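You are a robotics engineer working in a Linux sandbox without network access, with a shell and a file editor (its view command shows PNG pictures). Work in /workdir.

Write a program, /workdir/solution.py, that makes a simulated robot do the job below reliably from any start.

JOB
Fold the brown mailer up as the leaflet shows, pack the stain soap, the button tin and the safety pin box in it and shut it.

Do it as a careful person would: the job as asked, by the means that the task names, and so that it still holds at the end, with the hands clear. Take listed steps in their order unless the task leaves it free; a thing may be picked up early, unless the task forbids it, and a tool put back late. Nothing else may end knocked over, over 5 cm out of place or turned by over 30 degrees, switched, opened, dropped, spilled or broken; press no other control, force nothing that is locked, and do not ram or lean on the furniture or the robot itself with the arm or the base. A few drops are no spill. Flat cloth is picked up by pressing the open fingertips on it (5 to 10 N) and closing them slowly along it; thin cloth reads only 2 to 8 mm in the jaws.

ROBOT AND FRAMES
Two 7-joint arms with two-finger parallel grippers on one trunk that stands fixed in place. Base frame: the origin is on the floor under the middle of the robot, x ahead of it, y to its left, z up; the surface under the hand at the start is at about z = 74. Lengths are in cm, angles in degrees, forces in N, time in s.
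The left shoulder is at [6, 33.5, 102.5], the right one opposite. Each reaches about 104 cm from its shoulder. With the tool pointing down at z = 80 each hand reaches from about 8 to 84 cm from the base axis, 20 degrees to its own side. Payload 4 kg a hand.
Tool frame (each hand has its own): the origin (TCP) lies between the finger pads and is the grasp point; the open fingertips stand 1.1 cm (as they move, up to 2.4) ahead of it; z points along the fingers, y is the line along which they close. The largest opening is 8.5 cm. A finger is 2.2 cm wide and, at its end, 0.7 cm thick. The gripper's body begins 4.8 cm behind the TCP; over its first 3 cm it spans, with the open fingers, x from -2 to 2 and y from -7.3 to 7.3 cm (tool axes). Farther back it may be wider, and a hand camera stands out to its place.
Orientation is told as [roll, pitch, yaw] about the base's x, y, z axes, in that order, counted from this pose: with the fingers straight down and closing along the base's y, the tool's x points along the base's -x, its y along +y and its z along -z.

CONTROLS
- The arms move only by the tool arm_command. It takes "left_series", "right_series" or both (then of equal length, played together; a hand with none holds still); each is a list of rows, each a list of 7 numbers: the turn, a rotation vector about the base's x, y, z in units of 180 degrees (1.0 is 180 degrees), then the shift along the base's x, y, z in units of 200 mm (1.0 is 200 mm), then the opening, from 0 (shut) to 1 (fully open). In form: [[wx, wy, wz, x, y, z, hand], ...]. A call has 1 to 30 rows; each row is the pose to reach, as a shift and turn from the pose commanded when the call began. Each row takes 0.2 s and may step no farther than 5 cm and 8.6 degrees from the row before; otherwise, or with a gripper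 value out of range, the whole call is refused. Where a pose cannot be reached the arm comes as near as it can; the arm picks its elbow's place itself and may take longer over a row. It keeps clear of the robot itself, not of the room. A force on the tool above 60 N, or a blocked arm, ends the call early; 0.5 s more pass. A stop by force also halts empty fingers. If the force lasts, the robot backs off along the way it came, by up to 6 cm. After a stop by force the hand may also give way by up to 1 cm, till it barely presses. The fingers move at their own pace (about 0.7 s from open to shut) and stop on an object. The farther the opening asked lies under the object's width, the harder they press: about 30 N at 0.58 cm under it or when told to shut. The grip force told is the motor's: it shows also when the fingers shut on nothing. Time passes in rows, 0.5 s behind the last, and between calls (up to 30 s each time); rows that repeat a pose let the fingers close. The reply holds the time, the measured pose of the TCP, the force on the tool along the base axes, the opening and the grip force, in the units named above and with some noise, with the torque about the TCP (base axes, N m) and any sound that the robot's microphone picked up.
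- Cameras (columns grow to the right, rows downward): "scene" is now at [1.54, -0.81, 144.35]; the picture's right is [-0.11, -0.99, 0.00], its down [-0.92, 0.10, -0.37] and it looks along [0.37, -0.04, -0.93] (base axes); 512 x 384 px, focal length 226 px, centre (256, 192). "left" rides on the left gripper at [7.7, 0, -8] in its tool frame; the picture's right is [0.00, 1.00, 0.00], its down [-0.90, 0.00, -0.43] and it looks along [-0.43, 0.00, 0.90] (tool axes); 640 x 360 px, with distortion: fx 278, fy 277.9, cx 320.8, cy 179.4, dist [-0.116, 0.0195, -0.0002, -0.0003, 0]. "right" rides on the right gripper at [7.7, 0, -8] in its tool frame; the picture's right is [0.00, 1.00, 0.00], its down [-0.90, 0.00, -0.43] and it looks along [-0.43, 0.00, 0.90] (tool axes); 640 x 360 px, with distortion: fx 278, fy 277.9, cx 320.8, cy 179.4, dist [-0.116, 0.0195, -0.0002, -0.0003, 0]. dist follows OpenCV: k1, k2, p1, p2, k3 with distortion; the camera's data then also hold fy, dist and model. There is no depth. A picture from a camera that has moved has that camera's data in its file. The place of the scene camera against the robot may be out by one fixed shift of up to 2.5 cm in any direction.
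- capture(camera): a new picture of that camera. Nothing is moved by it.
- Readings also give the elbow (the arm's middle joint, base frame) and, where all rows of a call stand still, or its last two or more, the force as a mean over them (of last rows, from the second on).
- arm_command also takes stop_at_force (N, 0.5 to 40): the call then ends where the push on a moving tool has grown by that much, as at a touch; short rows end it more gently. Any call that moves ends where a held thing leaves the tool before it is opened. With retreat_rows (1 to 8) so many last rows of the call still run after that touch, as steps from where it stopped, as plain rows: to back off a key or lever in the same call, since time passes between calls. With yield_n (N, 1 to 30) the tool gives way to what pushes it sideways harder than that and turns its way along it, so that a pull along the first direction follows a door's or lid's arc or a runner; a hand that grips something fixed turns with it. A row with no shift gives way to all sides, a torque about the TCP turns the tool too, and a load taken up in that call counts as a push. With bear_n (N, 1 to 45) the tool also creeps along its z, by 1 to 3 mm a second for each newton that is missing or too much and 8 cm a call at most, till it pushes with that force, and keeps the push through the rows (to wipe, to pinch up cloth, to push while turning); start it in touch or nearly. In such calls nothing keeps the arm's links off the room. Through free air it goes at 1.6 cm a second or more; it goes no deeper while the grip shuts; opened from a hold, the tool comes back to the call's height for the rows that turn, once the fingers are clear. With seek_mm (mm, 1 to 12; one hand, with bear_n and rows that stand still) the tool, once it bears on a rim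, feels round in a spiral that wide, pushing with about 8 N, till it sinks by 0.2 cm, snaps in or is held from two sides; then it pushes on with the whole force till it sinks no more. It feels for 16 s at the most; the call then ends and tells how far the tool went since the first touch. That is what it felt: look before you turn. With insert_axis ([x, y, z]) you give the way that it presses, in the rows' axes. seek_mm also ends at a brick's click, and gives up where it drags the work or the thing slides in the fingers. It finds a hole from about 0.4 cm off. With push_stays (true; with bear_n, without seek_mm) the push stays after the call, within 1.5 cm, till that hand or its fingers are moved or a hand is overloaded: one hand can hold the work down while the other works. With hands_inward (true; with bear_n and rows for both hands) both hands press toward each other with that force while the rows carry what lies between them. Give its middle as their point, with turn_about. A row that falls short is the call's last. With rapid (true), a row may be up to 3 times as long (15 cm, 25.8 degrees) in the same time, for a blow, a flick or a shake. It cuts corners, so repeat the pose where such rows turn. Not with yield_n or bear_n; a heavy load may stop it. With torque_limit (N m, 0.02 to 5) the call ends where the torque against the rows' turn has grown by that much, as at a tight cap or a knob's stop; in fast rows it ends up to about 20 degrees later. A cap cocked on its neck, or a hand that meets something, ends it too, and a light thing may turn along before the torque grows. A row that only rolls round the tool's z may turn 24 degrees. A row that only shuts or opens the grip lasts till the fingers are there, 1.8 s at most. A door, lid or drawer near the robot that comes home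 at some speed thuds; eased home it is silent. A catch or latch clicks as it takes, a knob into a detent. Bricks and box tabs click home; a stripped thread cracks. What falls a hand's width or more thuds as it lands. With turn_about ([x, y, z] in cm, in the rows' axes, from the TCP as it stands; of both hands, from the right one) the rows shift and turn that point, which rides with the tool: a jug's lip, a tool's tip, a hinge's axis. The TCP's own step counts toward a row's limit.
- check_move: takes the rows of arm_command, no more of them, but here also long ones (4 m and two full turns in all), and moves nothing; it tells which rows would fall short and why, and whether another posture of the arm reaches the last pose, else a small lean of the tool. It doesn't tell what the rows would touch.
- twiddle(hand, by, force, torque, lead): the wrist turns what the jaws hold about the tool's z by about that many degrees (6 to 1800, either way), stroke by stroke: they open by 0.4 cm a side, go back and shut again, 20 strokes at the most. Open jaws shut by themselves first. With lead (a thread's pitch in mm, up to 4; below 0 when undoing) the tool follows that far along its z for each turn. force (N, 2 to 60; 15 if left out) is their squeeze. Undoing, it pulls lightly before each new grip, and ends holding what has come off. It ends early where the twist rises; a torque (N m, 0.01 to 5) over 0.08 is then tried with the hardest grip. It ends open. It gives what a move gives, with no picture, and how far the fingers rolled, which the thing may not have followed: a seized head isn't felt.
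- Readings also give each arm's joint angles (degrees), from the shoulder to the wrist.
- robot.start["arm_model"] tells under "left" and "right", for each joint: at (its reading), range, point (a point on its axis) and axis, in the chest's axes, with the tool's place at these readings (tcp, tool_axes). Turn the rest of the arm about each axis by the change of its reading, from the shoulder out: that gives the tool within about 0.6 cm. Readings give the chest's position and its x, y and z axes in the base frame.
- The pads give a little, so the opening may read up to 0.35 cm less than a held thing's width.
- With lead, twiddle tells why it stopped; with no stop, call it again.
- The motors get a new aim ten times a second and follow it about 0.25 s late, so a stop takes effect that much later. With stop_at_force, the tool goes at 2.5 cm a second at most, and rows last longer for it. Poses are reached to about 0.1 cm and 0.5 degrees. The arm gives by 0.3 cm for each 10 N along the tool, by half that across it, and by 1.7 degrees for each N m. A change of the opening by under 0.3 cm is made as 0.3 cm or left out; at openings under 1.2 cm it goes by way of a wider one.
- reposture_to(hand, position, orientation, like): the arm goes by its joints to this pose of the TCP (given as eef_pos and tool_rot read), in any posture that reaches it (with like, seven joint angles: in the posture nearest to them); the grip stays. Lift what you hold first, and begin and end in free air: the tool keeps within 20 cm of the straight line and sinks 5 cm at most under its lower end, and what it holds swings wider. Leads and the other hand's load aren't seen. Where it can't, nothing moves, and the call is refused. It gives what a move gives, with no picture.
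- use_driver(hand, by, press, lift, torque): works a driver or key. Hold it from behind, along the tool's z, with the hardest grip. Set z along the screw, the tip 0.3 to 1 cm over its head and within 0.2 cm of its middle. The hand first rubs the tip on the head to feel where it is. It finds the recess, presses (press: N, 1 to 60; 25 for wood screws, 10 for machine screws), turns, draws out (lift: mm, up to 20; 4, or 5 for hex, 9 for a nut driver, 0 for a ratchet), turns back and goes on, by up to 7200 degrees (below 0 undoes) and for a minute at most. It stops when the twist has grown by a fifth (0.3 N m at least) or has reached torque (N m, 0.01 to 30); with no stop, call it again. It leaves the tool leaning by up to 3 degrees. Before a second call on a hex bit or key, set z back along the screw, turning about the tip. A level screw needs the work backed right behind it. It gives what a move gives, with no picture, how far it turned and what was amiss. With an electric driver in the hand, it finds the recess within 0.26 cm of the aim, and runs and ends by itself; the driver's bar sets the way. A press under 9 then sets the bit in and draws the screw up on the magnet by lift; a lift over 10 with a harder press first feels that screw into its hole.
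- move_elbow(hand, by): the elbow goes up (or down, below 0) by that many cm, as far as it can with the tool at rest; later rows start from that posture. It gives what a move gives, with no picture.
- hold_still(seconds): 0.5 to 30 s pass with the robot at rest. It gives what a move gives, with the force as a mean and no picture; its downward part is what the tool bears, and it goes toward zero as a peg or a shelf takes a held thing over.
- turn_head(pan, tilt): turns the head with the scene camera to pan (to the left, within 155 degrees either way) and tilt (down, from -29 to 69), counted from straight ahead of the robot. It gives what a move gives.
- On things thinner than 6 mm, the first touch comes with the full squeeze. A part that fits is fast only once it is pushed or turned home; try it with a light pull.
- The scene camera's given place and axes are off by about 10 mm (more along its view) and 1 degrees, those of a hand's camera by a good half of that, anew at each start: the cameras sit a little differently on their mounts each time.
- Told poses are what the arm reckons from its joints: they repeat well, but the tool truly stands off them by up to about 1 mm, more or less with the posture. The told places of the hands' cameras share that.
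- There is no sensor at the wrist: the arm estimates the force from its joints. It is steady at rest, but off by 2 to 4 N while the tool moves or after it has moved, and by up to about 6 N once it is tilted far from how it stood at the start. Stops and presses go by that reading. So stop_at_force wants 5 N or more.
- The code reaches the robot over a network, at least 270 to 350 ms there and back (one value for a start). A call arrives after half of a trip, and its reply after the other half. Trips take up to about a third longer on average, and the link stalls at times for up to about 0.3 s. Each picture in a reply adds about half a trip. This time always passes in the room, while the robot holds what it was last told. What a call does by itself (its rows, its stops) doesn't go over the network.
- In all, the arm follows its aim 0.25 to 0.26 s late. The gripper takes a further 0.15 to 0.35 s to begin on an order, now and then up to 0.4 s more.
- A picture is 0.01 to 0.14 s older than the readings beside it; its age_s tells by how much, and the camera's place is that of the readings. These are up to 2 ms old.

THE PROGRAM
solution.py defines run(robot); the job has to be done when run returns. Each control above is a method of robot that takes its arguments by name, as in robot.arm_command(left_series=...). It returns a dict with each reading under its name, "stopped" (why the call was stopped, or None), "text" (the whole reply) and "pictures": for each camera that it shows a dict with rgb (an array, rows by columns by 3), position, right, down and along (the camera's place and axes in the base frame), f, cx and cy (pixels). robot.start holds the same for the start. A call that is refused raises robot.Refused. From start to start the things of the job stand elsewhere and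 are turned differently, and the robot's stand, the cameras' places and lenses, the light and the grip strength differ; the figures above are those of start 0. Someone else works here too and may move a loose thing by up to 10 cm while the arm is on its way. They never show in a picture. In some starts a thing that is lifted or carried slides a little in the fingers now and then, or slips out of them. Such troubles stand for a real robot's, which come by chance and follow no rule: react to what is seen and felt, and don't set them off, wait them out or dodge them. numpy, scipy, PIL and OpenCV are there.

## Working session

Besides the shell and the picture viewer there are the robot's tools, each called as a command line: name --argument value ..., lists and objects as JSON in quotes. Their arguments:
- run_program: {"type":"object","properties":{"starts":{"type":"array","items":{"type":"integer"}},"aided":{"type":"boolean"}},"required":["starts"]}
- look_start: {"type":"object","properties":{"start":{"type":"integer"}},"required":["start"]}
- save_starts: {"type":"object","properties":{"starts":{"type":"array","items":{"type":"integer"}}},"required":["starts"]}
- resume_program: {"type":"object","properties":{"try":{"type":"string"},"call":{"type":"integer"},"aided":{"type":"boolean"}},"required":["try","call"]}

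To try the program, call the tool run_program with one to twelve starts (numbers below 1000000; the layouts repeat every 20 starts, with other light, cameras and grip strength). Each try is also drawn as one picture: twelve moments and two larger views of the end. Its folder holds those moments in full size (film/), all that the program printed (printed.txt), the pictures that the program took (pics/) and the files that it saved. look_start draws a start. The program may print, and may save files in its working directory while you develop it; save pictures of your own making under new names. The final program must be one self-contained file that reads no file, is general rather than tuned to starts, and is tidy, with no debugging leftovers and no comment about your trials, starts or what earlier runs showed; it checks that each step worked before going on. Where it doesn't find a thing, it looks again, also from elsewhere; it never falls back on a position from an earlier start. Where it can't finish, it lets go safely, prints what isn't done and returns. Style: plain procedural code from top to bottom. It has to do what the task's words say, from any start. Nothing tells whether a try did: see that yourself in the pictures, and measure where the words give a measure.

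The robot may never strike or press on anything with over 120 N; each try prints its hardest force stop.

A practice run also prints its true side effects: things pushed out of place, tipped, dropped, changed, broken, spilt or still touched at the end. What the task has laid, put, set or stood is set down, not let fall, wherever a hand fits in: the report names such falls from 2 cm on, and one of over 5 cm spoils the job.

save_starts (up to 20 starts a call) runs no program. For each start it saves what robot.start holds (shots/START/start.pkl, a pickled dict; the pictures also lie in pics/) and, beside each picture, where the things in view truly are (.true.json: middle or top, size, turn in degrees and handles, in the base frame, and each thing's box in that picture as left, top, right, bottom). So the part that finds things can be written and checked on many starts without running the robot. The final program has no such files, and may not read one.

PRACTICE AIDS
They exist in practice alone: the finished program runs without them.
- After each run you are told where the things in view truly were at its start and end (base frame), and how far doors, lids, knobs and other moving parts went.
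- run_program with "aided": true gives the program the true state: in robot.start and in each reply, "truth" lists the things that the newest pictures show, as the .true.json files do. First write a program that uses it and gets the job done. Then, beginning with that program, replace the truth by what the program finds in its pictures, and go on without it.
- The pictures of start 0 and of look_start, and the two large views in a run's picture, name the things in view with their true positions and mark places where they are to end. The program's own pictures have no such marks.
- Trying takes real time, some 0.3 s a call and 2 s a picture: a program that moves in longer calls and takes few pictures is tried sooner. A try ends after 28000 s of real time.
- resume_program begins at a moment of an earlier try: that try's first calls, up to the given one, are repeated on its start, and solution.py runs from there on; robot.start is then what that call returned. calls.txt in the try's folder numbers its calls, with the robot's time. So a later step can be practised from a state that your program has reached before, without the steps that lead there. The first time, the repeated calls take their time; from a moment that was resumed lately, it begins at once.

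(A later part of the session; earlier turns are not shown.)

```bash
cd /workdir; cat src/c_fold.py
```

```text
# ---------------------------------------------------------------- folding

def slide(x, beside):
    """Drags the mailer by both flat side flaps until it lies square at x."""
    goal = vec(x, best_place(x, beside), 0)

    def finger(side, z):
        ahead = model['x'] - 13.5 * side * sin(model['yaw'])
        return upon(0, 13.5 * side, z, lean(np.interp(ahead, [20, 30], [30, 8]), 14 * side, 90 * side))

    for _ in range(5):
        start = vec(model['x'], model['y'], model['yaw'])
        if np.all(abs(goal - start) < (1, 1.3, 4)):
            return
        lag = .15 * (goal - start) + np.clip(goal - start, (-.3, -.3, -2), (.3, .3, 2))
        way = best_way(start, goal) + [goal + lag]
        ready((90, 5), (-90, 20))
        move({side: [finger(side, 16), finger(side, 1.3)] for side in NAME})
        move({side: [finger(side, -.45)] for side in NAME}, speed=.5)
        paths = {side: [] for side in NAME}
        for place in way:
            model.update(zip(('x', 'y', 'yaw'), place))
            for side in NAME:
                paths[side].append(finger(side, -.45))
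        move(paths, speed=.9)
        move({side: [finger(side, 1.3)] for side in NAME}, speed=.6)
        move({side: [finger(side, 16)] for side in NAME})
        rest(LEFT, RIGHT)
        model.update(zip(('x', 'y', 'yaw'), goal))
        look()
    raise Stuck('the blank does not slide into place')


def slide_near():
    """Near the table's edge there is room for a hand behind the lid."""
    slide(max(now['edge'] + 10.5, 31), (0,))


def working_x():
    return min(43, now['edge'] + 20)


def slide_back():
    """Further back there is room for the hands in front of the mailer and beside it."""
    slide(working_x(), (-25.5, 36))


def feel_edge(side, rotation, crease, outward, radius):
    """Feels for the table and for a flat flap's free edge with the side of the shut fingers.

    Returns a function for poses on the edge's arc about the crease: at an angle, pressed in by bite,
    and with the fingertips drop below the edge.
    """
    def beside(distance, z):
        return at(*(crease + outward * (distance + PAD_WIDE)), z, rotation)

    go(side, [beside(radius + .9, 14), beside(radius + .9, 1)])
    go(side, [beside(radius + .9, -.25)] * 3, speed=.4)
    floor = fingertip(side)[2] - .04
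    if floor > .2:
        raise Stuck('the fingers came down on something')
    go(side, [beside(radius + .9, floor)])
    for depth in (.35, .65, .95, 1.25):
        go(side, [beside(radius - depth, floor)] * 3, speed=.4)
        edge = (fingertip(side)[:2] - crease) @ outward - PAD_WIDE
        if edge - (radius - depth) > .25:
            return lambda angle, bite, drop=0: beside(edge - radius + (radius - bite) * cos(angle),
                                                      floor + max(0, (radius - bite) * sin(angle) - drop))
    raise Stuck('the edge of the card is not felt')


def first_lift(side, arc, keys):
    """Raises a flat flap by friction on its edge, first a little and then far enough to leave a gap under it."""
    go(side, [arc(0, .3)] * 2 + [arc(angle, .3) for angle in (*range(1, 12), 11)]
       + [arc(9, .15), arc(6, 0), arc(3, -.5), arc(2, -1), arc(0, -1)])
    go(side, [arc(0, -.3)] + [arc(*keys[0])] * 3 + [arc(*key) for key in through(keys, 9)])
    go(side, [arc(20, .3), arc(10, 0), arc(6, -.8), arc(0, -.8)], speed=1)


def hold_behind_front():
    """Holds the floor down with the right hand leaning out of the way of the back wall and of the left arm."""
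    press(RIGHT, -1.8, -1.5, lean(-22, -14, 32), .5, 26, 10)


def pinch(side, what):
    if not .03 < grip(side, 0) < .6:
        raise Stuck(f'the {what} is not in the fingers')


def slacken(side):
    """Gives way to the pull on a hand, so that the card does not snap back when it is let go."""
    for _ in range(4):
        pull = reading(side, 'wrist_force')
        if np.linalg.norm(pull) < 5:
            return
        go(side, [[now[side][0] + .4 * unit(pull), None, None]] * 2)


def start_lid():
    """Lifts the tuck's edge off the table, pinches it and pulls the back wall up by it, which starts that crease."""
    def clasping(back, lid, width, gap=0):
        edge = outside('tuck', {'back': back, 'lid': lid}, 28.6, 2)[0] + vec(gap, 0, 0)
        rotation = lean(np.interp(back + lid, [9, 65, 110], [12, 22, -20]), 0, 90)
        return at(*edge, rotation, width / STROKE, vec(0, -max(width, CARD) / 2, -2.2))

    now['creases'] = 'back', 'lid'
    slide_near()
    ready((60, 10), (-60, 30))
    go(LEFT, [at(24, 4, 24, lean(0, 0, 30))])
    if model['back'] + model['lid'] < 5:
        press(RIGHT, 6.5, -4, lean(5, -15, -60), .6, 22)
        arc = feel_edge(LEFT, lean(0, 0, 0), vec(11.95, -4), vec(1, 0), 16.65)
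        first_lift(LEFT, arc, [(0, .3), (10, .33), (19, .36), (29, .4)])
        move({side: [raised(now[side], 10)] for side in NAME})
        model.update(back=0, lid=9)
    hold_behind_front()
    first = max(model['back'], 0), model['lid'], STROKE
    steep = first[0], max(65 - first[0], first[1]), 3.5
    go(LEFT, [raised(clasping(*first, 1.2), 6)] * 2)
    go(LEFT, [clasping(*first, 1.2)] + [clasping(*key) for key in through([first, steep], 24)], speed=1.5)
    go(LEFT, [clasping(*steep[:2], width) for width in (2.5, 1.5, 0)])
    pinch(LEFT, 'tuck')
    go(LEFT, [clasping(*key, 0) for key in through([steep[:2], (65, 38), (36, 36)], 15)])
    slacken(LEFT)
    grip(LEFT, 3)
    go(LEFT, [drawn_back(now[LEFT], 7)])
    rest(LEFT)
    lift_off(RIGHT, 12)
    model.update(back=32, lid=32)
    look()
    return model['back'] > 15 and model['back'] + model['lid'] > 40


def way_under_lid():
    """The fingertips come down behind the lid and slide in under it, while the wrist keeps off the room's wall."""
    keys = [(12, 16, 26, 0), (28.5, 0, 25, 0), (28.5, 0, 1, 0),
            (25, 0, 1, 10), (22, 0, 1, 16), (18, 0, 1.2, 24), (14, 0, 1.6, 32)]
    return [at(u, v, z, lean(tilt, 0, 180)) for u, v, z, tilt in keys]


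def start_front():
    """Holds the front wall flat and lifts the rest of the blank, which starts the front wall's crease."""
    def lifting(angle):
        pivot, rotation = vec(-5.65, 0, 0), turn([0, -1, 0], angle)
        point, normal = outside('back', {'back': 35}, 8.2, 0)
        return against(pivot + rotation @ (point - pivot), rotation @ normal, lean(37, 0, 180))

    now['creases'] = 'front', 'back', 'lid'
    slide_near()
    ready((180, 5), (-90, 20))
    press(RIGHT, -6.9, 0, lean(-10, -8, -90), 0, 28)
    way_in = way_under_lid()
    go(LEFT, way_in[:3])
    go(LEFT, way_in[3:] + [lifting(angle) for angle in (*range(3, 55, 3), 54)], speed=1)
    go(LEFT, [lifting(angle) for angle in range(50, 9, -8)] + way_in[:1:-1], speed=2)
    go(LEFT, way_in[1::-1])
    rest(LEFT)
    go(RIGHT, [raised(now[RIGHT], 4)], speed=.5)
    lift_off(RIGHT, 12)
    model['front'] = 22
    look()
    return model['front'] > 12


def fold_back():
    """Pushes the back wall far over and holds it there, so that it springs back to nearly upright."""
    def pushing(back):
        rotation = lean(np.interp(back, [60, 140], [37, 25]), 0, 180)
        return against(*outside('back', {'back': back}, 10.75, 0), rotation)

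    now['creases'] = 'back', 'lid'
    slide_near()
    ready((180, 5), (0, 15))
    hold_behind_front()
    way_in = way_under_lid()
    go(LEFT, way_in[:3])
    go(LEFT, way_in[3:], speed=1)
    go(LEFT, [pushing(back) for back in (*range(40, 147, 5), 147)])
    wait(20)
    go(LEFT, [pushing(back) for back in range(140, 55, -10)] + way_in[:1:-1], speed=2)
    go(LEFT, way_in[1::-1])
    rest(LEFT)
    lift_off(RIGHT, 12)
    model.update(back=70, lid=-12)
    look()
    return model['back'] > 57


def fold_front():
    """Gets a fingertip under the front wall's edge and pushes the wall far over."""
    v = -2

    def tool(angle):
        return lean(np.interp(angle, [45, 110], [0, -25]), 0, 0)

    def pushing(angle):
        if angle > 80:
            return against(*outside('front', {'front': angle}, -10.45, v), tool(angle))
        point = outside('front', {'front': angle}, -11.9 + np.interp(angle, [30, 60], [.5, 0]), v)[0]
        return at(*point - vec(0, 0, np.clip(point[2] - .25, 0, 1.4)), tool(angle), 0, vec(-PAD_WIDE, 0, 0))

    now['creases'] = 'front',
    slide_back()
    ready((270, 10), (0, 20))
    press(LEFT, 1.7, 2.5, lean(3, 22, 270), 0, 30)
    go(RIGHT, [at(-13.8, -17, 18, tool(0)), at(-13.8, v, 12, tool(0)), at(-13.8, v, .25, tool(0))])
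    go(RIGHT, [pushing(angle) for angle in (*range(12, 60, 3), *range(60, 141, 5), 140)], speed=1)
    wait(8)
    go(RIGHT, [pushing(angle) for angle in range(130, 59, -10)] + [at(-12, v, 12, tool(0)), at(-11, -17, 18, tool(0))])
    rest(RIGHT)
    lift_off(LEFT)
    model['front'] = 72
    look()
    return model['front'] > 55


def hold_floor(side):
    press(side, 0, .7 * side, lean(0, 12 * side, 270 * side), .75, 30, 16)


def fold_ears(side):
    """Folds in the ears of the front and back walls on one side."""
    names = now['creases'] = ('front ear', side), ('back ear', side)
    slide_back()
    ready(*(((125, -5), (-270, 15)) if side == LEFT else ((270, 10), (-125, 15))))
    hold_floor(-side)
    for end, name in zip((-1, 1), names):
        if model[name] > 40:
            continue
        rotation = lean(-5 * end, 45 * side, 125 * side)

        def pushing(angle, gap=0):
            folds = {'front': 68, 'back': 68, name: angle}
            return against(*outside(name, folds, 7.8 * end, 12.7 * side, gap), rotation)

        go(side, [at(10.5 * end, 20 * side, 10, rotation), at(10.5 * end, 18 * side, 3, rotation), pushing(0, 3)]
           + [pushing(angle) for angle in range(0, 146, 5)])
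        wait(8)
        go(side, [pushing(angle) for angle in range(135, 69, -20)]
           + [at(3 * end, 17 * side, 4, rotation), at(3 * end, 20 * side, 10, rotation)])
        model[name] = 85
    rest(side)
    lift_off(-side)
    look()
    return min(model[name] for name in names) > 40


def flap_point(side, outer, top, inner, u, distance):
    """The underside of a side flap, distance from the inner wall's crease."""
    folds = {('outer', side): outer, ('top', side): top, ('inner', side): inner}
    return outside(('inner', side), folds, u, (16.3 + distance) * side)


def raise_side(side):
    """Lifts a side flap by its edge, which creases its top, and then pushes its outer wall up from below."""
    upright, slanted = lean(0, 0, 90 * side), lean(0, 48 * side, 90 * side)
    names = ('outer', side), ('top', side), ('inner', side)

    def spot(outer, roll, distance):
        return flap_point(side, outer, roll - min(15, roll / 2), min(15, roll / 2), 0, distance)

    def on_edge(outer, roll):
        point = spot(outer, roll, 6.15)[0]
        point -= .3 * unit(point - vec(0, 9.3 * side, 0))
        return at(0, point[1] + PAD_WIDE * side, max(.15, point[2] - .8), upright)

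    def on_face(outer, roll, distance=2):
        return against(*spot(outer, roll, distance), slanted)

    now['creases'] = names[:2]
    if side == RIGHT and model['outer', side] < 8:
        slide_back()
    ready(*(((90, -4), (-270, 15)) if side == LEFT else ((270, 10), (-90, 10))))
    hold_floor(-side)
    if sum(model[name] for name in names) < 25:
        arc = feel_edge(side, upright, vec(0, 9.3 * side), vec(0, side), 13.15)
        first_lift(side, arc, [(0, .28), (10, .3), (19, .42), (28, .72)])
        rolling = through([(0, 8), (10, 20), (15, 32), (12, 55), (6, 92)], 5)
        go(side, [on_edge(0, 8)] * 2 + [on_edge(*key) for key in rolling]
           + [on_edge(2, 70), on_edge(0, 50), at(0, 23.5 * side, 4, upright)])
    else:
        go(side, [at(0, 24 * side, 14, upright), at(0, 24 * side, 4, upright)])
    go(side, [upon(0, v * side, z, lean(0, tilt * side, 90 * side)) for v, z, tilt in
              ((22.8, .6, 15), (21.2, .15, 32), (19.2, .15, 48))], speed=1.5)
    go(side, [on_face(*key) for key in through([(3, 42, 2.2), (25, 50, 2), (55, 55, 2), (88, 60, 2)], 6)]
       + [on_face(70, 55), on_face(55, 48), on_face(35, 40)]
       + [at(0, 22 * side, 10, slanted), at(0, 22 * side, 19, upright)])
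    rest(side)
    lift_off(-side)
    model.update(zip(names, (42, 40, 5)))
    look()
    return model[names[0]] > 25 and model[names[1]] + model[names[2]] > 15


def on_ears(angle, height):
    """The left fingertips on the slanted corners of both left ears, for walls that stand at this angle."""
    u = 5.65 + 5.2 * cos(angle) - 3.9 * sin(angle)
    z = .15 + 5.2 * sin(angle) + 3.9 * cos(angle) + height
    return at(0, np.interp(angle, [66, 80], [9.3, 9.0]), z, lean(0, 0, 270), 2 * (u - PAD_THICK) / STROKE)


def squeeze_ears(*angles):
    """Pulls the front and back walls upright by pressing their ears down and together."""
    for angle in angles:
        go(LEFT, [on_ears(angle, -.45)] * 4, speed=.4)


def ease_ears(*angles):
    """Lets the walls back a little. The fingers open before the hand rises, so that they keep their hold."""
    for angle in angles:
        pose = on_ears(angle, -.4)
        go(LEFT, [[None, None, pose[2]]] * 2)
        go(LEFT, [pose] * 2)


def walls_upright():
    model.update({'front': 84, 'back': 84, ('outer', RIGHT): 62})
    spread = {'x': .3, 'y': .3, 'yaw': 1, **{name: 6 for name in PANELS if model[name]}}
    seen, _ = fit([take_view(LEFT), take_view(RIGHT)], spread)
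    return min(seen['front'], seen['back']) > 81


WALL_U = {LEFT: -.5, RIGHT: 0}


def wall_tool(side, roll=0):
    """The tool's turn for pinching a side wall, its camera clear of the lid."""
    upright = compose(0, -15, 180) if side == LEFT else compose(0, 0, 0)
    return box_axes() @ turn([1, 0, 0], -side * roll) @ upright


def on_wall(side, z, width, roll=0, gap=0):
    """The fingers on either side of a side wall, the outer one gap short of where the upright wall belongs."""
    return at(WALL_U[side], (9.45 + gap - max(width, .9) / 2) * side, z, wall_tool(side, roll), width / STROKE)


def inner_finger(side, point, roll, width, offset=0):
    """The pose that puts the pad of the finger nearer the middle of the box offset short of this point."""
    position, rotation, opening = at(*point, wall_tool(side, roll), width / STROKE)
    across = rotation[:, 1] * np.sign(rotation[:, 1] @ box_axes()[:, 1] * side)
    return [position + across * (width / 2 + offset), rotation, opening]


def push_side(side, keys):
    """Pushes a raised side flap on with one fingertip."""
    go(side, [inner_finger(side, flap_point(side, outer, fold / 2, fold / 2, WALL_U[side], 4)[0], roll, 7, offset)
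              for outer, fold, roll, offset in keys], speed=1)


def roll_inner(side):
    """Rolls the inner wall over the ears."""
    def clasping(outer, fold, height):
        inside = flap_point(side, outer, fold / 2, fold / 2, WALL_U[side], 4.5)[0]
        span = outside(('outer', side), {('outer', side): outer}, WALL_U[side], (9.3 + height) * side)[0] - inside
        return inner_finger(side, inside, np.degrees(np.arctan2(-span[2], span[1] * side)), np.linalg.norm(span))

    push_side(side, [(58, 90, 32, .3), (65, 100, 30, 0)])
    for key in ((75, 108, 3.4), (86, 115, 3), (90, 128, 2.5), (90, 140, 2.2), (90, 160, 2)):
        go(side, [clasping(*key)] * 3, speed=1)
        if reading(side, 'wrist_force')[2] > 16:
            raise Stuck('the inner wall jams')


def pinch_wall(side):
    """Pinches the inner wall to the outer one, which brings its tabs over the floor's slots."""
    for z, width in ((1.1, 3.2), (1.1, 2.4), (1.25, 1.6), (1.4, .85), (1.4, 0)):
        go(side, [on_wall(side, z, width)] * 4)
    for _ in range(3):
        if reading(side, 'gripper_width') < 1.05:
            break
        go(side, [on_wall(side, 1.4, 0, roll) for roll in (6, -6, 6, 0, 0)])
    go(side, [on_wall(side, 1.4, 3.5, gap=.5)] * 5)


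def seat_wall(side):
    """Presses on a double wall's top, which clicks its tabs into the floor's slots."""
    def above(z):
        return at(-1.5, 8.9 * side, z, lean(0, 0, 270 if side == LEFT else -90))

    go(side, [on_wall(side, 9, 3.5, gap=.5), above(9)] + [above(8)] * 3)
    go(side, [above(5.75)] * 3, speed=.4)
    go(side, [above(9), at(-3, 14 * side, 20, now[side][1])])


def double_wall(side):
    """Turns a raised side flap into a double wall, while the other hand keeps the front and back walls upright."""
    if side == RIGHT:
        go(LEFT, [on_ears(66, 10), on_ears(66, 1), on_ears(66, 1)])
        squeeze_ears(66, 72, 78)
    else:
        go(RIGHT, [at(-2, -20, 18, lean(0, 0, 0), .45)] + [on_wall(RIGHT, 9, 3.8, gap=1.3)] * 3)
        go(RIGHT, [on_wall(RIGHT, 2, 3.8, gap=1.3)], speed=1)
        go(RIGHT, [on_wall(RIGHT, 2, 0)] * 5)
        go(LEFT, [at(-2, 22, 22, lean(-10, 15, 180), .8)])
    go(side, [inner_finger(side, vec(WALL_U[side], v * side, z), 45, 7, .65) for v, z in ((21, 17), (19, 9))])
    push_side(side, [(45, 55, 45, .65), (52, 75, 38, .65)])
    if side == RIGHT:
        squeeze_ears(84, 90, 95)
        ease_ears(92.3, 89.5)
        if not walls_upright():
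            raise Stuck('the fingers slipped on the ears')
    roll_inner(side)
    if side == RIGHT:
        ease_ears(87)
    pinch_wall(side)
    go(-side, [[now[-side][0] + vec(0, 0, 1), None, .35]] * 4)
    lift_off(-side, 12)


def roll_side(side):
    """Makes a side wall and locks it. One that stands but has not clicked is pinched and pressed anew."""
    now['creases'] = ('outer', side), ('top', side), ('inner', side)
    ready(*(((180, -25), (0, 15)) if side == LEFT else ((270, 10), (0, 40))))
    if side == LEFT or model['outer', side] < 80:
        double_wall(side)
    else:
        go(side, [on_wall(side, 20, 5, gap=6), on_wall(side, 9, 5, gap=.9)])
        go(side, [on_wall(side, 1.4, 5, gap=.9)], speed=1)
        pinch_wall(side)
    seat_wall(side)
    rest(side)
    wall = {('outer', side): 89.7, ('top', side): 88, ('inner', side): 92,
            ('front ear', side): 90, ('back ear', side): 90}
    model.update(wall, front=88, back=88)
    now['creases'] = ('outer', side),
    look()
    if now['clicks'] < 2 or model['outer', side] < 80:
        return False
    now['locked'].update(wall, **({'front': 89, 'back': 89} if side == LEFT else {}))
    return True


def hold_front(side):
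    """Pinches the front wall."""
    rotation = lean(0, 8 * side, 270 * side)
    go(side, [at(-5.75, 4 * side, 13, rotation, .3), at(-5.75, 4 * side, 3.2, rotation, .3)])
    pinch(side, 'front wall')


def release_front(side):
    grip(side, 2.5)
    go(side, [drawn_back(now[side], 12)])
    rest(side)


def bring_tray():
    """Slides the folded tray, by its front wall, to where both hands reach it well."""
    def in_place():
        return np.all(abs(goal - vec(model['x'], model['y'], model['yaw'])) < (2.5, 2.5, 5))

    goal = vec(working_x(), best_place(working_x(), (-14, 30)), 0)
    if not in_place():
        ready((270, 10), (-240, 10))
        hold_front(LEFT)
        model.update(zip(('x', 'y', 'yaw'), goal))
        go(LEFT, [at(-5.75, 4, 3.2, lean(0, 8, 270))], speed=1)
        release_front(LEFT)
        look()
    return in_place()


def bend_tuck():
    """Pinches the tuck from the side and rolls it over."""
    def pinching(angle, opening, out=0):
        rotation, shift = panel_frames({**model, 'tuck': angle})['tuck']
        return at(*(rotation @ vec(26.5, -5.6 - out, CARD / 2) + shift), aim([0, -1, 0], -rotation[:, 0]), opening)

    now['creases'] = 'tuck',
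    start = max(model['tuck'], 0)
    ready((270, 10), (0, 10))
    hold_front(LEFT)
    go(RIGHT, [pinching(start, .4, 16)])
    go(RIGHT, [pinching(start, .4, 10), pinching(start, .4)])
    pinch(RIGHT, 'tuck')
    go(RIGHT, [pinching(angle, 0) for angle in np.linspace(start, 142, 28)])
    pinch(RIGHT, 'tuck')
    go(RIGHT, [pinching(angle, 0) for angle in np.linspace(142, 72, 10)])
    go(RIGHT, [pinching(72, .25)] * 4 + [pinching(72, .25, 12), at(0, -22, 22, lean(0, 0, 0), .4)])
    rest(RIGHT)
    release_front(LEFT)
    model['tuck'], now['creases'] = 78, ()
    look()
    return True


def wing_angle(side):
    """Measures a wing from straight above, where it shows against the table as far as it sticks out."""
    go(side, [at(3, 15 * side, 23, lean(0, 0, 90 * side), 1)])
    above = take_view(side)
    rest(side)
    model['wing', side] = 82
    look()
    model['wing', side] = 82
    search_folds([above], [('wing', side)])
    return model['wing', side]


def bend_wing(side):
    """Folds a wing of the lid inward, so that it will slide in along the side wall."""
    name, rotation = ('wing', side), lean(-5, 48 * side, 125 * side)

    def pushing(angle, gap=0):
        folds = {**model, 'lid': model['lid'] + np.interp(angle, [0, 25, 90, 147], [0, 12, 1, -8]), name: angle}
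        return against(*outside(name, folds, 15.25, 11.6 * side, gap), rotation)

    now['creases'] = name,
    ready(*(((125, -5), (-270, 15)) if side == LEFT else ((270, 10), (-125, -5))))
    hold_front(-side)
    u = outside('lid', model, 15.25, 0)[0][0] + 3.5
    go(side, [at(u, v * side, z, rotation) for v, z in ((23, 19), (21, 17), (17, 11))]
       + [pushing(0, 2)] + [pushing(angle) for angle in (*range(0, 148, 7), 147)])
    wait(8)
    go(side, [pushing(angle) for angle in range(140, 59, -20)]
       + [at(2, 17 * side, 11, rotation), at(2, 21 * side, 17, rotation), rest_pose(side, 90)])
    release_front(-side)
    if wing_angle(side) < 62:
        return False
    now['locked'][name] = 88
    return True
```

```bash
cd /workdir; cat src/d_pack.py src/e_run.py; cat dev/dbg.py dev/x2.py dev/ed.py dev/verify.py
```

```text
# ---------------------------------------------------------------- the goods

GOODS = {'stain soap': (6.2, 3.8, 1.7), 'button tin': (4.8, 4.8, 1.7), 'safety pin box': (5.6, 3.4, 1.6)}
COMPASS = np.array([(cos(angle), sin(angle)) for angle in range(0, 360, 15)])


def is_round(name):
    return GOODS[name][0] == GOODS[name][1]


def good_corners(name, place, inset=0):
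    """The upper rim of a thing at a place, which is the x, y and z of its foot and its yaw."""
    length, width, height = GOODS[name]
    rim = COMPASS if is_round(name) else np.array([(1, 1), (1, -1), (-1, -1), (-1, 1)])
    points = np.array([(a * (length / 2 - inset), b * (width / 2 - inset), height) for a, b in rim])
    return points @ turn([0, 0, 1], place[3]).T + place[:3]


def faces(name):
    """What a patch in a picture may show, as the insets and depths of its rims: top, top and sides, or label."""
    if is_round(name):
        return [(0, 0)], [(0, 0), (0, .7)]
    return [(0, 0)], [(0, 0), (0, GOODS[name][2])], [(.32, 0)]


def hull_of(mask):
    return cv2.convexHull(cv2.findNonZero(mask.astype(np.uint8)))[:, 0]


def good_outlines(name, view):
    """The hulls of the patches that may be this thing's top face."""
    red, blue, light = view['tint'][..., 0], view['tint'][..., 2], view['rgb'].min(axis=2)
    colour = {'stain soap': (red < -.08) & (blue < -.25),
              'button tin': (red > .25) & (red + np.minimum(blue, .1) > .3) & (blue > -.3),
              'safety pin box': (red < .05) & (blue > .16)}[name] & (view['rgb'].max(axis=2) > 25)
    count, patches = cv2.connectedComponents(cv2.dilate(colour.astype(np.uint8), np.ones((3, 3))))
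    sizes, hulls = np.bincount(patches[colour], minlength=count), []
    for k in [k for k in np.argsort(-sizes)[:4] if sizes[k] > 30]:
        hulls.append(hull_of(colour & (patches == k)))
        if not is_round(name):
            within = cv2.fillConvexPoly(np.zeros(light.shape, np.uint8), hulls[-1], 1) > 0
            brightest = within & (light >= np.percentile(light[within], 95))
            white = abs(view['tint'] - np.median(view['tint'][brightest], axis=0)).max(axis=2) < .12
            labels = cv2.connectedComponents((white & (light > .62 * light[brightest].mean())).astype(np.uint8))[1]
            if labels[brightest].any():
                hulls.append(hull_of(labels == np.bincount(labels[brightest])[1:].argmax() + 1))
    return hulls


def fit_good(name, sightings, guess, level=.6, trust=.5):
    """The place that best matches these sightings (view, hull, face), and the misfit left, in cm.

    The thing is expected to lie level cm above the table, and trust weighs that against the views.
    """
    def misfit(place):
        gaps = []
        for view, hull, face in sightings:
            rims = [good_corners(name, place, inset) - (0, 0, depth) for inset, depth in face]
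            pixels = project(view, model, np.vstack(rims))
            scale = np.linalg.norm(place[:3] - view['eye']) / view['f']
            gaps += list(((pixels @ COMPASS.T).max(axis=0) - (hull @ COMPASS.T).max(axis=0) - 1.1) * scale)
        return np.r_[gaps, trust * (place[2] - TABLE - level), 1e-3 * (place[3] - guess[3])]

    found = least_squares(misfit, guess, loss='soft_l1', f_scale=.15, x_scale=(1, 1, 1, 10), ftol=1e-4)
    return found.x, np.sqrt(np.mean(found.fun ** 2))


def spot_good(name, view):
    """Finds a thing in one view and notes its place. Returns the place and the sighting, or None twice."""
    eye, axes, focal = camera(view, model)
    best, least = (None, None), .35
    for hull in good_outlines(name, view):
        rays = np.c_[(hull - np.array(VIEW_SIZE) / 2) / focal, np.ones(len(hull))] @ axes.T
        ground = eye[:2] + rays[:, :2] * (TABLE + 2.3 - eye[2]) / np.minimum(rays[:, 2:], -.05)
        middle, size, angle = cv2.minAreaRect(ground.astype(np.float32))
        if 2 < min(size) and 3.5 < max(size) < 9:
            guess = vec(*middle, TABLE + .6, angle + 90 * np.argmax(size))
            for face in faces(name):
                place, misfit = fit_good(name, [(view, hull, face)], guess)
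                if misfit < least and -2.5 < place[2] - TABLE < 5:
                    best, least = (place, (view, hull, face)), misfit
                    now['goods'][name] = place
    return best


def spot_among_goods(name):
    view = take_view(RIGHT)
    return {good: spot_good(good, view) for good in GOODS}[name]


def on_mailer(points):
    """Points of the base frame in the mailer's frame."""
    return (points - box_origin()) @ box_axes()


def is_inside(place):
    return bool(np.all(abs(on_mailer(place[:3])[:2]) < (5.6, 8.6)))


def find_good(name):
    """Looks for a thing on the table and in the mailer, from one viewpoint after another."""
    for x, y, yaw in ((15, -30, 0), (14, 0, 0), (26, -20, 0), (27, -30, -180), (15, -20, -90), (20, -45, -30)):
        go(RIGHT, [[vec(now['edge'] + x, model['y'] + y, TABLE + 27), compose(0, 0, yaw), 1]])
        place, _ = spot_among_goods(name)
        if place is not None:
            return place
    raise Stuck(f'the {name} is not to be seen')


# ---------------------------------------------------------------- packing

# Balls that cover the hand and its wrist: their middles in tool axes, and their radii.
HAND = np.array([(8, 0, -10, 2.5), (5.5, 2.5, -15.5, 3), (5.5, -2.5, -15.5, 3), (-3, 0, -10.5, 3), (0, 0, -31, 5.5),
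                 (0, 5, -8, 2.2), (0, -5, -8, 2.2), (0, 4.2, -3, 1.5), (0, -4.2, -3, 1.5)])
SLANT = 18
CARRY_HEIGHT = 4.4
PORCH = -12.5


def path_room(path):
    """The least room on a path of the right hand, in cm: from the mailer, the wall and the joints' limits."""
    angles, card, margins = reading(RIGHT, 'joint angles'), outline_points(model)[0], []
    for pose in plan_rows({RIGHT: path}, 4)[RIGHT]:
        angles = follow(RIGHT, angles, pose)
        balls = pose[0] + HAND[:, :3] @ pose[1].T
        gaps = np.minimum(np.linalg.norm(balls[:, None] - card, axis=2).min(axis=1), now['edge'] + 51 - balls[:, 0])
        margins += [*(gaps - HAND[:, 3]), *(angles - JOINT_RANGE[0]) / 5, *(JOINT_RANGE[1] - angles) / 5]
    return min(margins)


def goods_room(name, points):
    """How far each of these points is from the other goods, seen from above."""
    rims = [good_corners(good, place)[:, :2].astype(np.float32) for good, place in now['goods'].items() if good != name]
    return np.array([min([9] + [-cv2.pointPolygonTest(rim, (x, y), True) for rim in rims]) for x, y, _ in points])


def grasp_pose(place, yaw, width):
    """The fingertips around a thing and down on what it lies on; the tool slants toward its camera."""
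    rotation = turn([0, 0, 1], yaw) @ compose(0, -SLANT, 0)
    return at(*on_mailer(place[:3] + vec(0, 0, PAD_WIDE * sin(SLANT))), rotation, min(1, (width + 1.6) / STROKE))


def way_down(grasp):
    far = drawn_back(grasp, 13)
    return [raised(now[RIGHT], max(0, 22 - fingertip(RIGHT)[2])), raised(far, 10), far]


def best_grasp(name, place):
    """The room, yaw and width of the grasp with most room. A box is taken by its ends only where it must be."""
    grasps = []
    for quarter, yaw in enumerate(np.arange(place[3] % 180 - 360, 60, 30 if is_round(name) else 90)):
        if yaw > -290:
            width = GOODS[name][1 - quarter % 2]
            pose = grasp_pose(place, yaw, width)
            pads = place[:3] + [pose[1] @ (x, (width / 2 + y) * side, 0)
                                for x in (-1, 1) for y in (.8, 1.7) for side in NAME]
            room = min(path_room(way_down(pose) + [pose]), 2 * goods_room(name, pads).min(), 2.5)
            grasps.append((min(room, .3 if width > GOODS[name][1] else 9) - abs(yaw) / 2000, yaw, width))
    return max(grasps)


def close_in(name, place):
    """Comes down toward a thing until a far and a near view agree on it. Returns the grasp and its width."""
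    for _ in range(4):
        (_, yaw, width), sightings = best_grasp(name, place), []
        go(RIGHT, [[*pose[:2], 1] for pose in way_down(grasp_pose(place, yaw, width))])
        for tolerance in (3, 1.2):
            seen, sighting = spot_among_goods(name)
            if seen is None:
                raise Stuck(f'the {name} is out of sight')
            slew = 0 if is_round(name) else (seen[3] - place[3] + 90) % 180 - 90
            moved = np.linalg.norm(seen[:2] - place[:2]) > tolerance or abs(slew) > 8 * tolerance
            place, yaw = seen, yaw + slew
            if moved:
                break
            sightings.append(sighting)
            if len(sightings) == 2:
                return grasp_pose(fit_good(name, sightings, place)[0], yaw, width), width
            go(RIGHT, [[*drawn_back(grasp_pose(place, yaw, width), 5)[:2], 1]])
    raise Stuck(f'the {name} does not stay in one place')


def carry(width, path, **options):
    go(RIGHT, path, loaded=True, **options)
    if not -.5 < reading(RIGHT, 'gripper_width') - width < .4:
        raise Stuck('the thing is not in the fingers')


def pick(name, place):
    """Feels for what a thing lies on and grips it just above that. Returns the width that is gripped."""
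    pose, width = close_in(name, place)
    go(RIGHT, [drawn_back(pose, 3)] * 3)
    go(RIGHT, [drawn_back(pose, -1.2)], speed=.3, stop_at_force=9)
    if (pose[0] - now[RIGHT][0]) @ pose[1][:, 2] > 1:
        raise Stuck('the fingers came down on something')
    go(RIGHT, [drawn_back(now[RIGHT], .45)] * 2)
    grip(RIGHT, 0)
    carry(width, [drawn_back(now[RIGHT], 1)])
    return width


def in_lane(v, z):
    """The slanted tool on its line down into the mailer, which passes under the open lid's flaps."""
    return at(1.8 - z * np.tan(np.radians(SLANT)), v, z, lean(-SLANT, 0, 0))


def way_to_porch(name, lane):
    """A low path for the held thing to the front of the mailer that passes beside the other goods, not over them."""
    slanted, (u, v, _), held = lean(-SLANT, 0, 0), fingertip(RIGHT), now[RIGHT][1]
    porch = at(PORCH, lane, CARRY_HEIGHT, slanted)
    if abs(v) < 9 and abs(u) < 6:
        return [drawn_back(now[RIGHT], 8), in_lane(v, 9.5), at(PORCH, v, 9.5, slanted), porch]
    lift = at(u, v, CARRY_HEIGHT, held)
    ways = [[lift, at(u + step * cos(angle), v + step * sin(angle), CARRY_HEIGHT, rotation),
             at(PORCH, corner, CARRY_HEIGHT, slanted), porch]
            for step, angle in ((0, 0), (8, 0), (8, 45), (8, 90), (8, 135), (8, 180), (14, 180))
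            for rotation in (held, slanted) for corner in (max(v, -16), lane)]

    def score(way):
        track = np.array(through([pose[0] + 1.7 * pose[1][:, 2] for pose in way], 8))
        beside_mailer = np.linalg.norm(np.maximum(abs(on_mailer(track)[:, :2]) - (5.8, 9.5), 0), axis=1)
        room = min(path_room(way), beside_mailer[16:].min() - 4, track[:, 0].min() - now['edge'] - 1.5, 1.5)
        return (3 * room + np.minimum(goods_room(name, track), 5).mean() + np.minimum(beside_mailer, 6).mean()
                - .01 * np.linalg.norm(np.diff(track, axis=0), axis=1).sum())

    return max(ways, key=score)


def set_down():
    """Lowers what the right hand holds until it lands, lets go of it and draws back."""
    go(RIGHT, [raised(now[RIGHT], .2 - fingertip(RIGHT)[2])], speed=.3, stop_at_force=7)
    grip(RIGHT, min(STROKE, reading(RIGHT, 'gripper_width') + .7))
    go(RIGHT, [drawn_back(now[RIGHT], 12)])


def check_place():
    """Looks from the left whether the mailer has been moved. If not, the finer place from both cameras stays."""
    known = dict(model)
    if not locate([take_view(LEFT)], .62):
        raise Stuck('the mailer is not to be seen')
    if all(abs(model[key] - known[key]) < limit for key, limit in (('x', .7), ('y', .7), ('yaw', 3))):
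        model.update(known)


def fetch(name, place, u, v):
    """Brings a thing into the mailer. One that was taken by its ends is first laid down and taken anew."""
    slanted = lean(-SLANT, 0, 0)
    width = pick(name, place)
    carry(width, way_to_porch(name, v), speed=3)
    if width > GOODS[name][1]:
        set_down()
        return fetch(name, find_good(name), u, v)
    check_place()
    carry(width, [at(PORCH, v, 9.5, slanted), in_lane(v, 9.5), at(min(u, .8), v, 3, slanted), at(u, v, 3, slanted)])
    set_down()


def look_inside(name):
    """Finds the mailer and a thing on its floor. Returns the thing's corners in the mailer's frame."""
    go(RIGHT, [at(-3.5, 0, 16, lean(0, 0, 0), 1)])
    view = take_view(RIGHT)
    locate([take_view(LEFT), view])
    place, sighting = spot_good(name, view)
    if place is None or not is_inside(place):
        raise Stuck(f'the {name} is not in the mailer')
    return on_mailer(good_corners(name, fit_good(name, [sighting], place, CARD, 5)[0]))


def nudge(corners, side):
    """Pushes a thing along the floor to one end of the mailer, with the shut fingers."""
    u, reach = corners[:, 0].mean(), corners[:, 1] * side

    def beside(gap, z):
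        return at(u + .3 - z * np.tan(np.radians(SLANT)), (reach.min() - 1.25 - gap) * side, z, lean(-SLANT, 0, 0))

    way = 7.3 - reach.max()
    go(RIGHT, [beside(.3, 12)] * 3 + [beside(.3, .9)], speed=3)
    go(RIGHT, [beside(-way, .9)] * 2 + [beside(.5 - way, .9)], speed=.5)
    go(RIGHT, [beside(.5 - way, 12)])


def lies_well(name, corners):
    """Whether a thing lies square in the mailer and behind the way of the tuck."""
    return corners[:, 0].min() > -4.7 and np.ptp(corners[:, 1]) < GOODS[name][1] + 1.5


def pack(name, u, v, side):
    """Sets a thing down in the mailer and pushes it on toward one end. With side 0 it goes between the others."""
    if not side:
        v += np.clip(np.mean(list(now['gap'].values())), -1, .3)
    ready((230, 5), (0, 15))
    place = find_good(name)
    if not is_inside(place):
        fetch(name, place, u, v)
    corners = look_inside(name)
    if not lies_well(name, corners) and best_grasp(name, now['goods'][name])[0] > 0:
        fetch(name, now['goods'][name], u, v)
        corners = look_inside(name)
    for _ in range(2):
        if side and (corners[:, 1] * side).max() < 6.7:
            nudge(corners, side)
            corners = look_inside(name)
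    now['gap'][side] = (corners[:, 1] * side).min() * side
    go(RIGHT, [at(-5, -20, 21, lean(0, 0, 0), 1)])
    return True


# ---------------------------------------------------------------- shutting

def lid_point(name, lid, tuck, u, gap=0):
    return outside(name, {'back': 90.5, 'lid': lid, 'tuck': tuck}, u, 0, gap)[0]


def hold_tray():
    """Presses on the left wall's top with both fingertips, clear of the lid's way."""
    def above(v, z):
        return at(-2.2, v, z, lean(0, 20, 270), .45)

    go(LEFT, [above(14, 19), above(10.4, 11)] + [above(9.85, 7.8)] * 3)
    go(LEFT, [above(9.85, 5.9)] * 3, speed=.4)


def crease_lid():
    """Pushes the lid most of the way over from behind, after which it rests half shut."""
    rotation = lean(0, -20, -270)

    def pushing(lid, gap=0):
        return upon(*(lid_point('lid', lid, 0, 21.4, gap) + vec(PAD_THICK, 0, 0)), rotation)

    start = model['lid'] - 4
    u = lid_point('lid', start, 0, 22.9, 3)[0]
    go(RIGHT, [at(u, -20, 20, rotation), pushing(start, 2.5)]
       + [pushing(lid) for lid in np.arange(start, 72, 2)] + [pushing(72)] * 2
       + [pushing(lid) for lid in range(70, 30, -8)] + [pushing(34, 3)])


def clasping_lid(lid, tuck, upright=0, height=0):
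    """One fingertip on the lid's back and the other on the tuck's face; upright turns the tool to the vertical."""
    back = lid_point('lid', lid, tuck, 18.4)
    span = back - lid_point('tuck', lid, tuck, 26.2)
    tilt = np.degrees(np.arctan2(-span[2], span[0])) * (1 - upright)
    width = np.linalg.norm(span) * (1 - upright) + 6 * upright
    middle = back - vec(cos(tilt), 0, -sin(tilt)) * width / 2
    return at(*(middle + vec(0, 0, height)), lean(tilt, 0, -270), width / STROKE)


def shut():
    """Brings the lid down with the tuck bent under it, and presses it home behind the front wall."""
    now['creases'] = 'lid',
    ready((270, 10), (-270, -25))
    hold_tray()
    if model['lid'] < 30:
        crease_lid()
    else:
        go(RIGHT, [at(-3, -10, 22, lean(0, 0, -270))])
    go(RIGHT, [clasping_lid(46, 70, 0, 6)] + [clasping_lid(46, 70, 0, 3)] * 2)
    go(RIGHT, [clasping_lid(46, 70), clasping_lid(48, 74)], speed=1)
    keys = (48, 74), (55, 120), (62, 122), (68, 118)
    for leg in zip(keys, keys[1:]):
        go(RIGHT, [clasping_lid(*key) for key in through(leg, 8)] + [clasping_lid(*leg[1])])
        if reading(RIGHT, 'wrist_force')[2] > 12:
            raise Stuck('the lid jams')
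    go(RIGHT, [clasping_lid(68 + 5 * share, 118, share) for share in np.linspace(0, 1, 9)])
    go(RIGHT, [clasping_lid(lid, 118, 1) for lid in range(73, 93)])
    wait(8)
    down = fingertip(RIGHT)[2] < 6.8
    lift_off(RIGHT, 14)
    go(LEFT, [drawn_back(now[LEFT], 10)])
    rest(LEFT)
    model.update(lid=89, tuck=90)
    look()
    return down and model['lid'] > 74


# ---------------------------------------------------------------- the job

def let_go():
    """Opens the fingers a little and draws both hands back and up, out of the work."""
    if now['task'].startswith('packing') and reading(RIGHT, 'gripper_width') > 3 and now[RIGHT][2] == 0:
        with suppress(Stuck):
            set_down()
    for side in NAME:
        eased = [*measured(side), min(1, float(reading(side, 'gripper_width')) / STROKE + .2)]
        with suppress(Stuck):
            go(side, [eased] * 4 + [drawn_back(eased, 6 * (fingertip(side)[2] < 18))], speed=2)
        with suppress(Stuck):
            go(side, [raised(now[side], max(0, 20 - fingertip(side)[2]))])


def attempt(task, step, *arguments):
    """Runs a step until its own check passes."""
    now.update(task=task, creases=(), clicks=0)
    for _ in range(4):
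        try:
            if step(*arguments):
                return
        except Stuck as trouble:
            print(f'{task}: {trouble}')
            let_go()
            rest(LEFT, RIGHT)
            look()
    raise Stuck('it failed four times')


def begin(robot):
    now.clear()
    now.update(robot=robot, reply=robot.start, task='finding the mailer', creases=(), clicks=0,
               locked={}, goods={}, gap={})
    model.clear()
    model.update(dict.fromkeys(PANELS, 0), x=40, y=15, yaw=0)
    for side in NAME:
        now[side] = [*measured(side), 1]


def steps():
    """The job in the leaflet's order: each step's name, its function and that function's arguments."""
    return [('lifting the lid', start_lid),
            ('creasing the front wall', start_front),
            ('folding the back wall', fold_back),
            ('folding the front wall', fold_front),
            ('folding the left ears', fold_ears, LEFT),
            ('folding the right ears', fold_ears, RIGHT),
            ('raising the right wall', raise_side, RIGHT),
            ('raising the left wall', raise_side, LEFT),
            ('rolling the right wall', roll_side, RIGHT),
            ('rolling the left wall', roll_side, LEFT),
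            ('moving the tray', bring_tray),
            ('bending the tuck', bend_tuck),
            ('bending the right wing', bend_wing, RIGHT),
            ('bending the left wing', bend_wing, LEFT),
            ('packing the stain soap', pack, 'stain soap', .8, -2.6, RIGHT),
            ('packing the button tin', pack, 'button tin', 1.5, 2.2, LEFT),
            ('packing the safety pin box', pack, 'safety pin box', -1.1, .3, 0),
            ('shutting the lid', shut)]


def run(robot):
    begin(robot)
    try:
        survey()
        for step in steps():
            attempt(*step)
    except (Stuck, robot.Refused) as trouble:
        let_go()
        print(f"Not done, from {now['task']} on: {trouble}")


# ================================================================ DEBUG
import pickle, base64, time as _time, traceback
np.set_printoptions(precision=2, suppress=True, linewidth=200)
_print, _log = print, open('log.txt', 'w')
def print(*a):
    _print(*a, file=_log, flush=True); s = ' '.join(map(str, a))
    if DBG.get('loud') or s.startswith(('Not done', 'end', 'Traceback')) or s.startswith(now['task'] + ':') or s.startswith('RETRY'): _print(s[:1500 if s[0] == 'T' else 170])
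DBG = {'n': 0, 'truth': {}, 'resume': None, 'quiet': False}
SH = {'front wall': 'front', 'back wall': 'back', 'lid': 'lid', 'tuck flap': 'tuck'}
for _s, _a in NAME.items():
    for _b, _c in (('front ear', 'front ear'), ('back ear', 'back ear'), ('outer wall', 'outer'), ('wall top', 'top'), ('inner wall', 'inner'), ('lid wing', 'wing')):
        SH[_a + ' ' + _b] = (_c, _s)
def _short(k): return k[0].upper() if isinstance(k, str) else ('l' if k[1] > 0 else 'r') + ''.join(w[0] for w in k[0].split())
class Proxy:
    def __init__(s, r): s.r = r; s.Refused = r.Refused; s.start = dict(r.start)
    def __getattr__(s, name):
        def call(**k):
            DBG['n'] += 1
            rep = getattr(s.r, name)(**k)
            for t in rep.get('truth') or []:
                DBG['truth'][t['name'].replace('brown mailer ', '')] = t
            txt = rep.get('text', '')
            if 'heard' in txt or name == 'arm_command' and (rep.get('stopped') or 'heard' in txt or 'out of reach' in txt) and ('left the tool' not in str(rep.get('stopped')) or 'pack' in now['task']) and ('as much as' not in str(rep.get('stopped')) or 'heard' in txt):
                h = [l for l in txt.split('\n') if 'heard' in l or 'out of reach' in l]
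                print(f"   [{DBG['n']}] {str(rep.get('stopped'))[:110]} {' '.join(h)[:160]}")
            if name == 'arm_command' and DBG.get('v'):
                now['reply'] = rep
                hs = [h for h in NAME if NAME[h] + '_series' in k or np.linalg.norm(reading(h, 'wrist_force')) > 6]
                x = ''
                if DBG['v'] > 1 and min(fingertip(h)[2] for h in hs) < 14:
                    DBG['n'] += 1; T = {t['name'].replace('brown mailer ', ''): t for t in s.r.capture(camera='scene')['truth']}
                    x = ' '.join(f"{_short(SH[k])}={T[k]['now']:.0f}" for k in SH if k in T and abs(T[k]['now'] - DBG.get(('v', k), 0)) > .6)
                    DBG.update({('v', k): T[k]['now'] for k in SH if k in T})
                    m = T.get('brown mailer')
                    if m: x += f" box{(box_axes().T @ (vec(*m['centre']) - box_origin()))[:2].round(1)}{m['yaw'] + 90 - model['yaw']:.0f}"
                print(f"    {DBG['n']} " + ' '.join(f"{NAME[h][0]}{fingertip(h).round(2)}F{(box_axes().T @ reading(h, 'wrist_force')).round().astype(int)}" + (f"q{reading(h, 'joint angles').round().astype(int)}" if DBG.get('q') else '') for h in hs), x)
            return rep
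        return call
def report(tag=''):
    T = DBG['truth']; m = T.get('brown mailer')
    s = ' '.join(f"{_short(SH[k])}={T[k]['now']:.0f}" + (f"({model[SH[k]]:.0f})" if abs(T[k]['now'] - model[SH[k]]) > 4 else '')
                 for k in SH if k in T and (abs(T[k]['now'] - DBG.get(('was', k), 0)) > 2.5 or abs(T[k]['now'] - model[SH[k]]) > 8))
    for k in SH:
        if k in T and abs(T[k]['now'] - DBG.get(('was', k), 0)) > 2.5: DBG['was', k] = T[k]['now']
    s += ' |' + ''.join(f" {_short(k)}{model[k]:.0f}" for k in SH.values() if abs(model[k] - DBG.get(('m', k), 0)) > 1.5)
    DBG.update({('m', k): model[k] for k in SH.values() if abs(model[k] - DBG.get(('m', k), 0)) > 1.5})
    if 0: s = ' '.join(f"{_short(k)}={model[k]:.0f}" for k in SH.values() if abs(model[k]) > 2)
    e = f" err {model['x'] - m['centre'][0]:.2f} {model['y'] - m['centre'][1]:.2f} {(model['yaw'] - m['yaw'] - 90 + 180) % 360 - 180:.1f}" if m else ''
    print(f"  {tag}[{DBG['n']}] {model['x']:.1f} {model['y']:.1f} {model['yaw']:.1f}{e} sh{DBG.get('share', 0):.2f} {s}")
def peek(tag, *cams):
    DBG['truth'] = {}
    for c in cams or ('scene',): now['robot'].capture(camera=c)
    report(tag + ' ')
    print('     ' + ' '.join(f"{NAME[h][0]}{fingertip(h)} F{(box_axes().T @ reading(h, 'wrist_force')).round()} w{reading(h, 'gripper_width')}" for h in NAME))
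_look, _fit, _attempt, _survey, _begin = look, fit, attempt, survey, begin
def fit(*a):
    r = _fit(*a); DBG['share'] = r[1]; return r
def look(*a):
    DBG['truth'] = {}
    try: _look(*a)
    finally: report()
def survey():
    if DBG['resume']: return
    _survey(); report('survey '); print('  edge', now['edge'])
def begin(robot):
    _begin(Proxy(robot))
    if DBG['resume']:
        m, n, DBG['n'], DBG['first'], now['robot'].start['arm_model'] = pickle.loads(base64.b64decode(DBG['resume']))
        model.update(m); now.update(n)
        for h in NAME: now[h] = [*measured(h), n[h][2]] if np.linalg.norm(measured(h)[0] - n[h][0]) > .5 else n[h]
class Halt(BaseException): pass
def attempt(task, *a):
    if DBG.get('first'):
        if task != DBG['first']: return
        DBG['first'] = None
    if task == DBG.get('last'): raise Halt()
    if task in DBG.get('vs', {}): DBG['v'] = DBG['vs'][task]
    print(f"{task} @{DBG['n']} t={now['reply']['time_s']:.0f}")
    pickle.dump((model, {k: v for k, v in now.items() if k not in ('robot', 'reply')}, DBG['n'], task, now['robot'].start['arm_model']), open(f"state_{DBG['n']}.pkl", 'wb'))
    def step(*b):
        ok = a[0](*b)
        if not ok: print(f"RETRY {task} @{DBG['n']}")
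        return ok
    return _attempt(task, step, *a[1:])
_run = run
def run(robot):
    try: _run(robot)
    except Halt: pickle.dump((model, {k: v for k, v in now.items() if k not in ('robot', 'reply')}, DBG['n'], DBG.get('last'), now['robot'].start['arm_model']), open(f"state_{DBG['n']}.pkl", 'wb'))
    except Exception: print(traceback.format_exc()[-1500:])
    print(f"end @{DBG['n']} t={now['reply']['time_s']:.0f}")
_spot = spot_good
def spot_good(name, view):
    p, s = _spot(name, view); t = DBG['truth'].get(name)
    if name not in now['task']: return p, s
    if p is not None and t and np.linalg.norm(p[:2] - t['centre'][:2]) < .7 and not is_inside(p): return p, s
    if p is None: print(f"   [{DBG['n']}] {name}: none", t and t['centre'])
    else: print(f"   [{DBG['n']}] {name}: {p} mis {fit_good(name, [s], p)[1]:.2f}" + (f" err {p[:3] - [*t['centre'][:2], t['foot_top_z'][0]]} {(p[3] - t['yaw'] + 90) % 180 - 90:.0f} tilt {t['tilt']}" if t else '') + (f" box {on_mailer(p[:3])}" if is_inside(p) else ''))
    return p, s
def tr():
    T = {t['name'].replace('brown mailer ', ''): t for t in now['robot'].capture(camera='scene').get('truth') or []}
    return T
def trs(*names):
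    T = tr(); m = T.get('brown mailer'); inv = {v: k for k, v in SH.items()}
    return ' '.join(f"{_short(n)}={T[inv[n]]['now']:.1f}" if inv[n] in T else f"{_short(n)}=?" for n in names) + (f" box{(box_axes().T @ (vec(*m['centre']) - box_origin()))[:2].round(1)}{(m['yaw'] + 90 - model['yaw'] + 180) % 360 - 180:.0f}" if m else '')
def fs(h): return f"{NAME[h][0]}{fingertip(h).round(2)}F{(box_axes().T @ reading(h, 'wrist_force')).round().astype(int)}"
DBG.update(last='packing the stain soap')
_wa, _bw, _sl = wing_angle, bend_wing, slacken
def wing_angle(side):
    a = _wa(side); t = tr().get(f'{NAME[side]} lid wing')
    _print(f"wing {NAME[side]} seen {a} true {t and round(t['now'])}")
    return a
def bend_wing(side):
    now['creases'] = ('wing', side),
    wing_angle(side)
    return _bw(side)
def slacken(side):
    f = reading(side, 'wrist_force'); n = DBG['n']; _sl(side)
    _print('slacken', f, '->', reading(side, 'wrist_force'), DBG['n'] - n)
import re
A,B,C,D,E=['/workdir/src/'+n for n in('a_base.py','b_see.py','c_fold.py','d_pack.py','e_run.py')]
def sub(f,a,b,n=1):
    s=open(f).read(); assert s.count(a)==n,(f,a,s.count(a)); open(f,'w').write(s.replace(a,b))
def fn(f,name,new):
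    """replace top-level function"""
    s=open(f).read(); m=re.search(r'^def '+name+r'\(.*?(?=^\S|\Z)(?<=\n)',s[:],re.S|re.M)
    i=s.index('def '+name+'(') if s.startswith('def '+name+'(') else s.index('\ndef '+name+'(')+1
    m=re.compile(r'\n(?=\S)').search(s,i); j=m.end() if m else len(s)
    open(f,'w').write(s[:i]+(new.strip('\n')+'\n'+('\n\n' if m else '') if new.strip() else '')+s[j:])
import sys,cv2,glob,numpy as np
# montage of the last look into the mailer and the last picture of each try
runs=sorted(glob.glob(f'runs/{sys.argv[1]}_*'))
a,b=[],[]
for r in runs:
    fs=sorted(glob.glob(r+'/pics/*_right.png'))
    for f,l in ((fs[-2],a),(fs[-1],b)):
        im=cv2.imread(f)[::-1,::-1].copy()
        cv2.putText(im,r.split('/')[-1]+' '+f.split('/')[-1][:-4],(4,16),0,.55,(0,0,255),2)
        l.append(im)
for l,n in ((a,'v/in.png'),(b,'v/end.png')):
    while len(l)%3: l.append(np.zeros_like(l[0]))
    cv2.imwrite(n,np.vstack([np.hstack(l[i:i+3]) for i in range(0,len(l),3)]))
```

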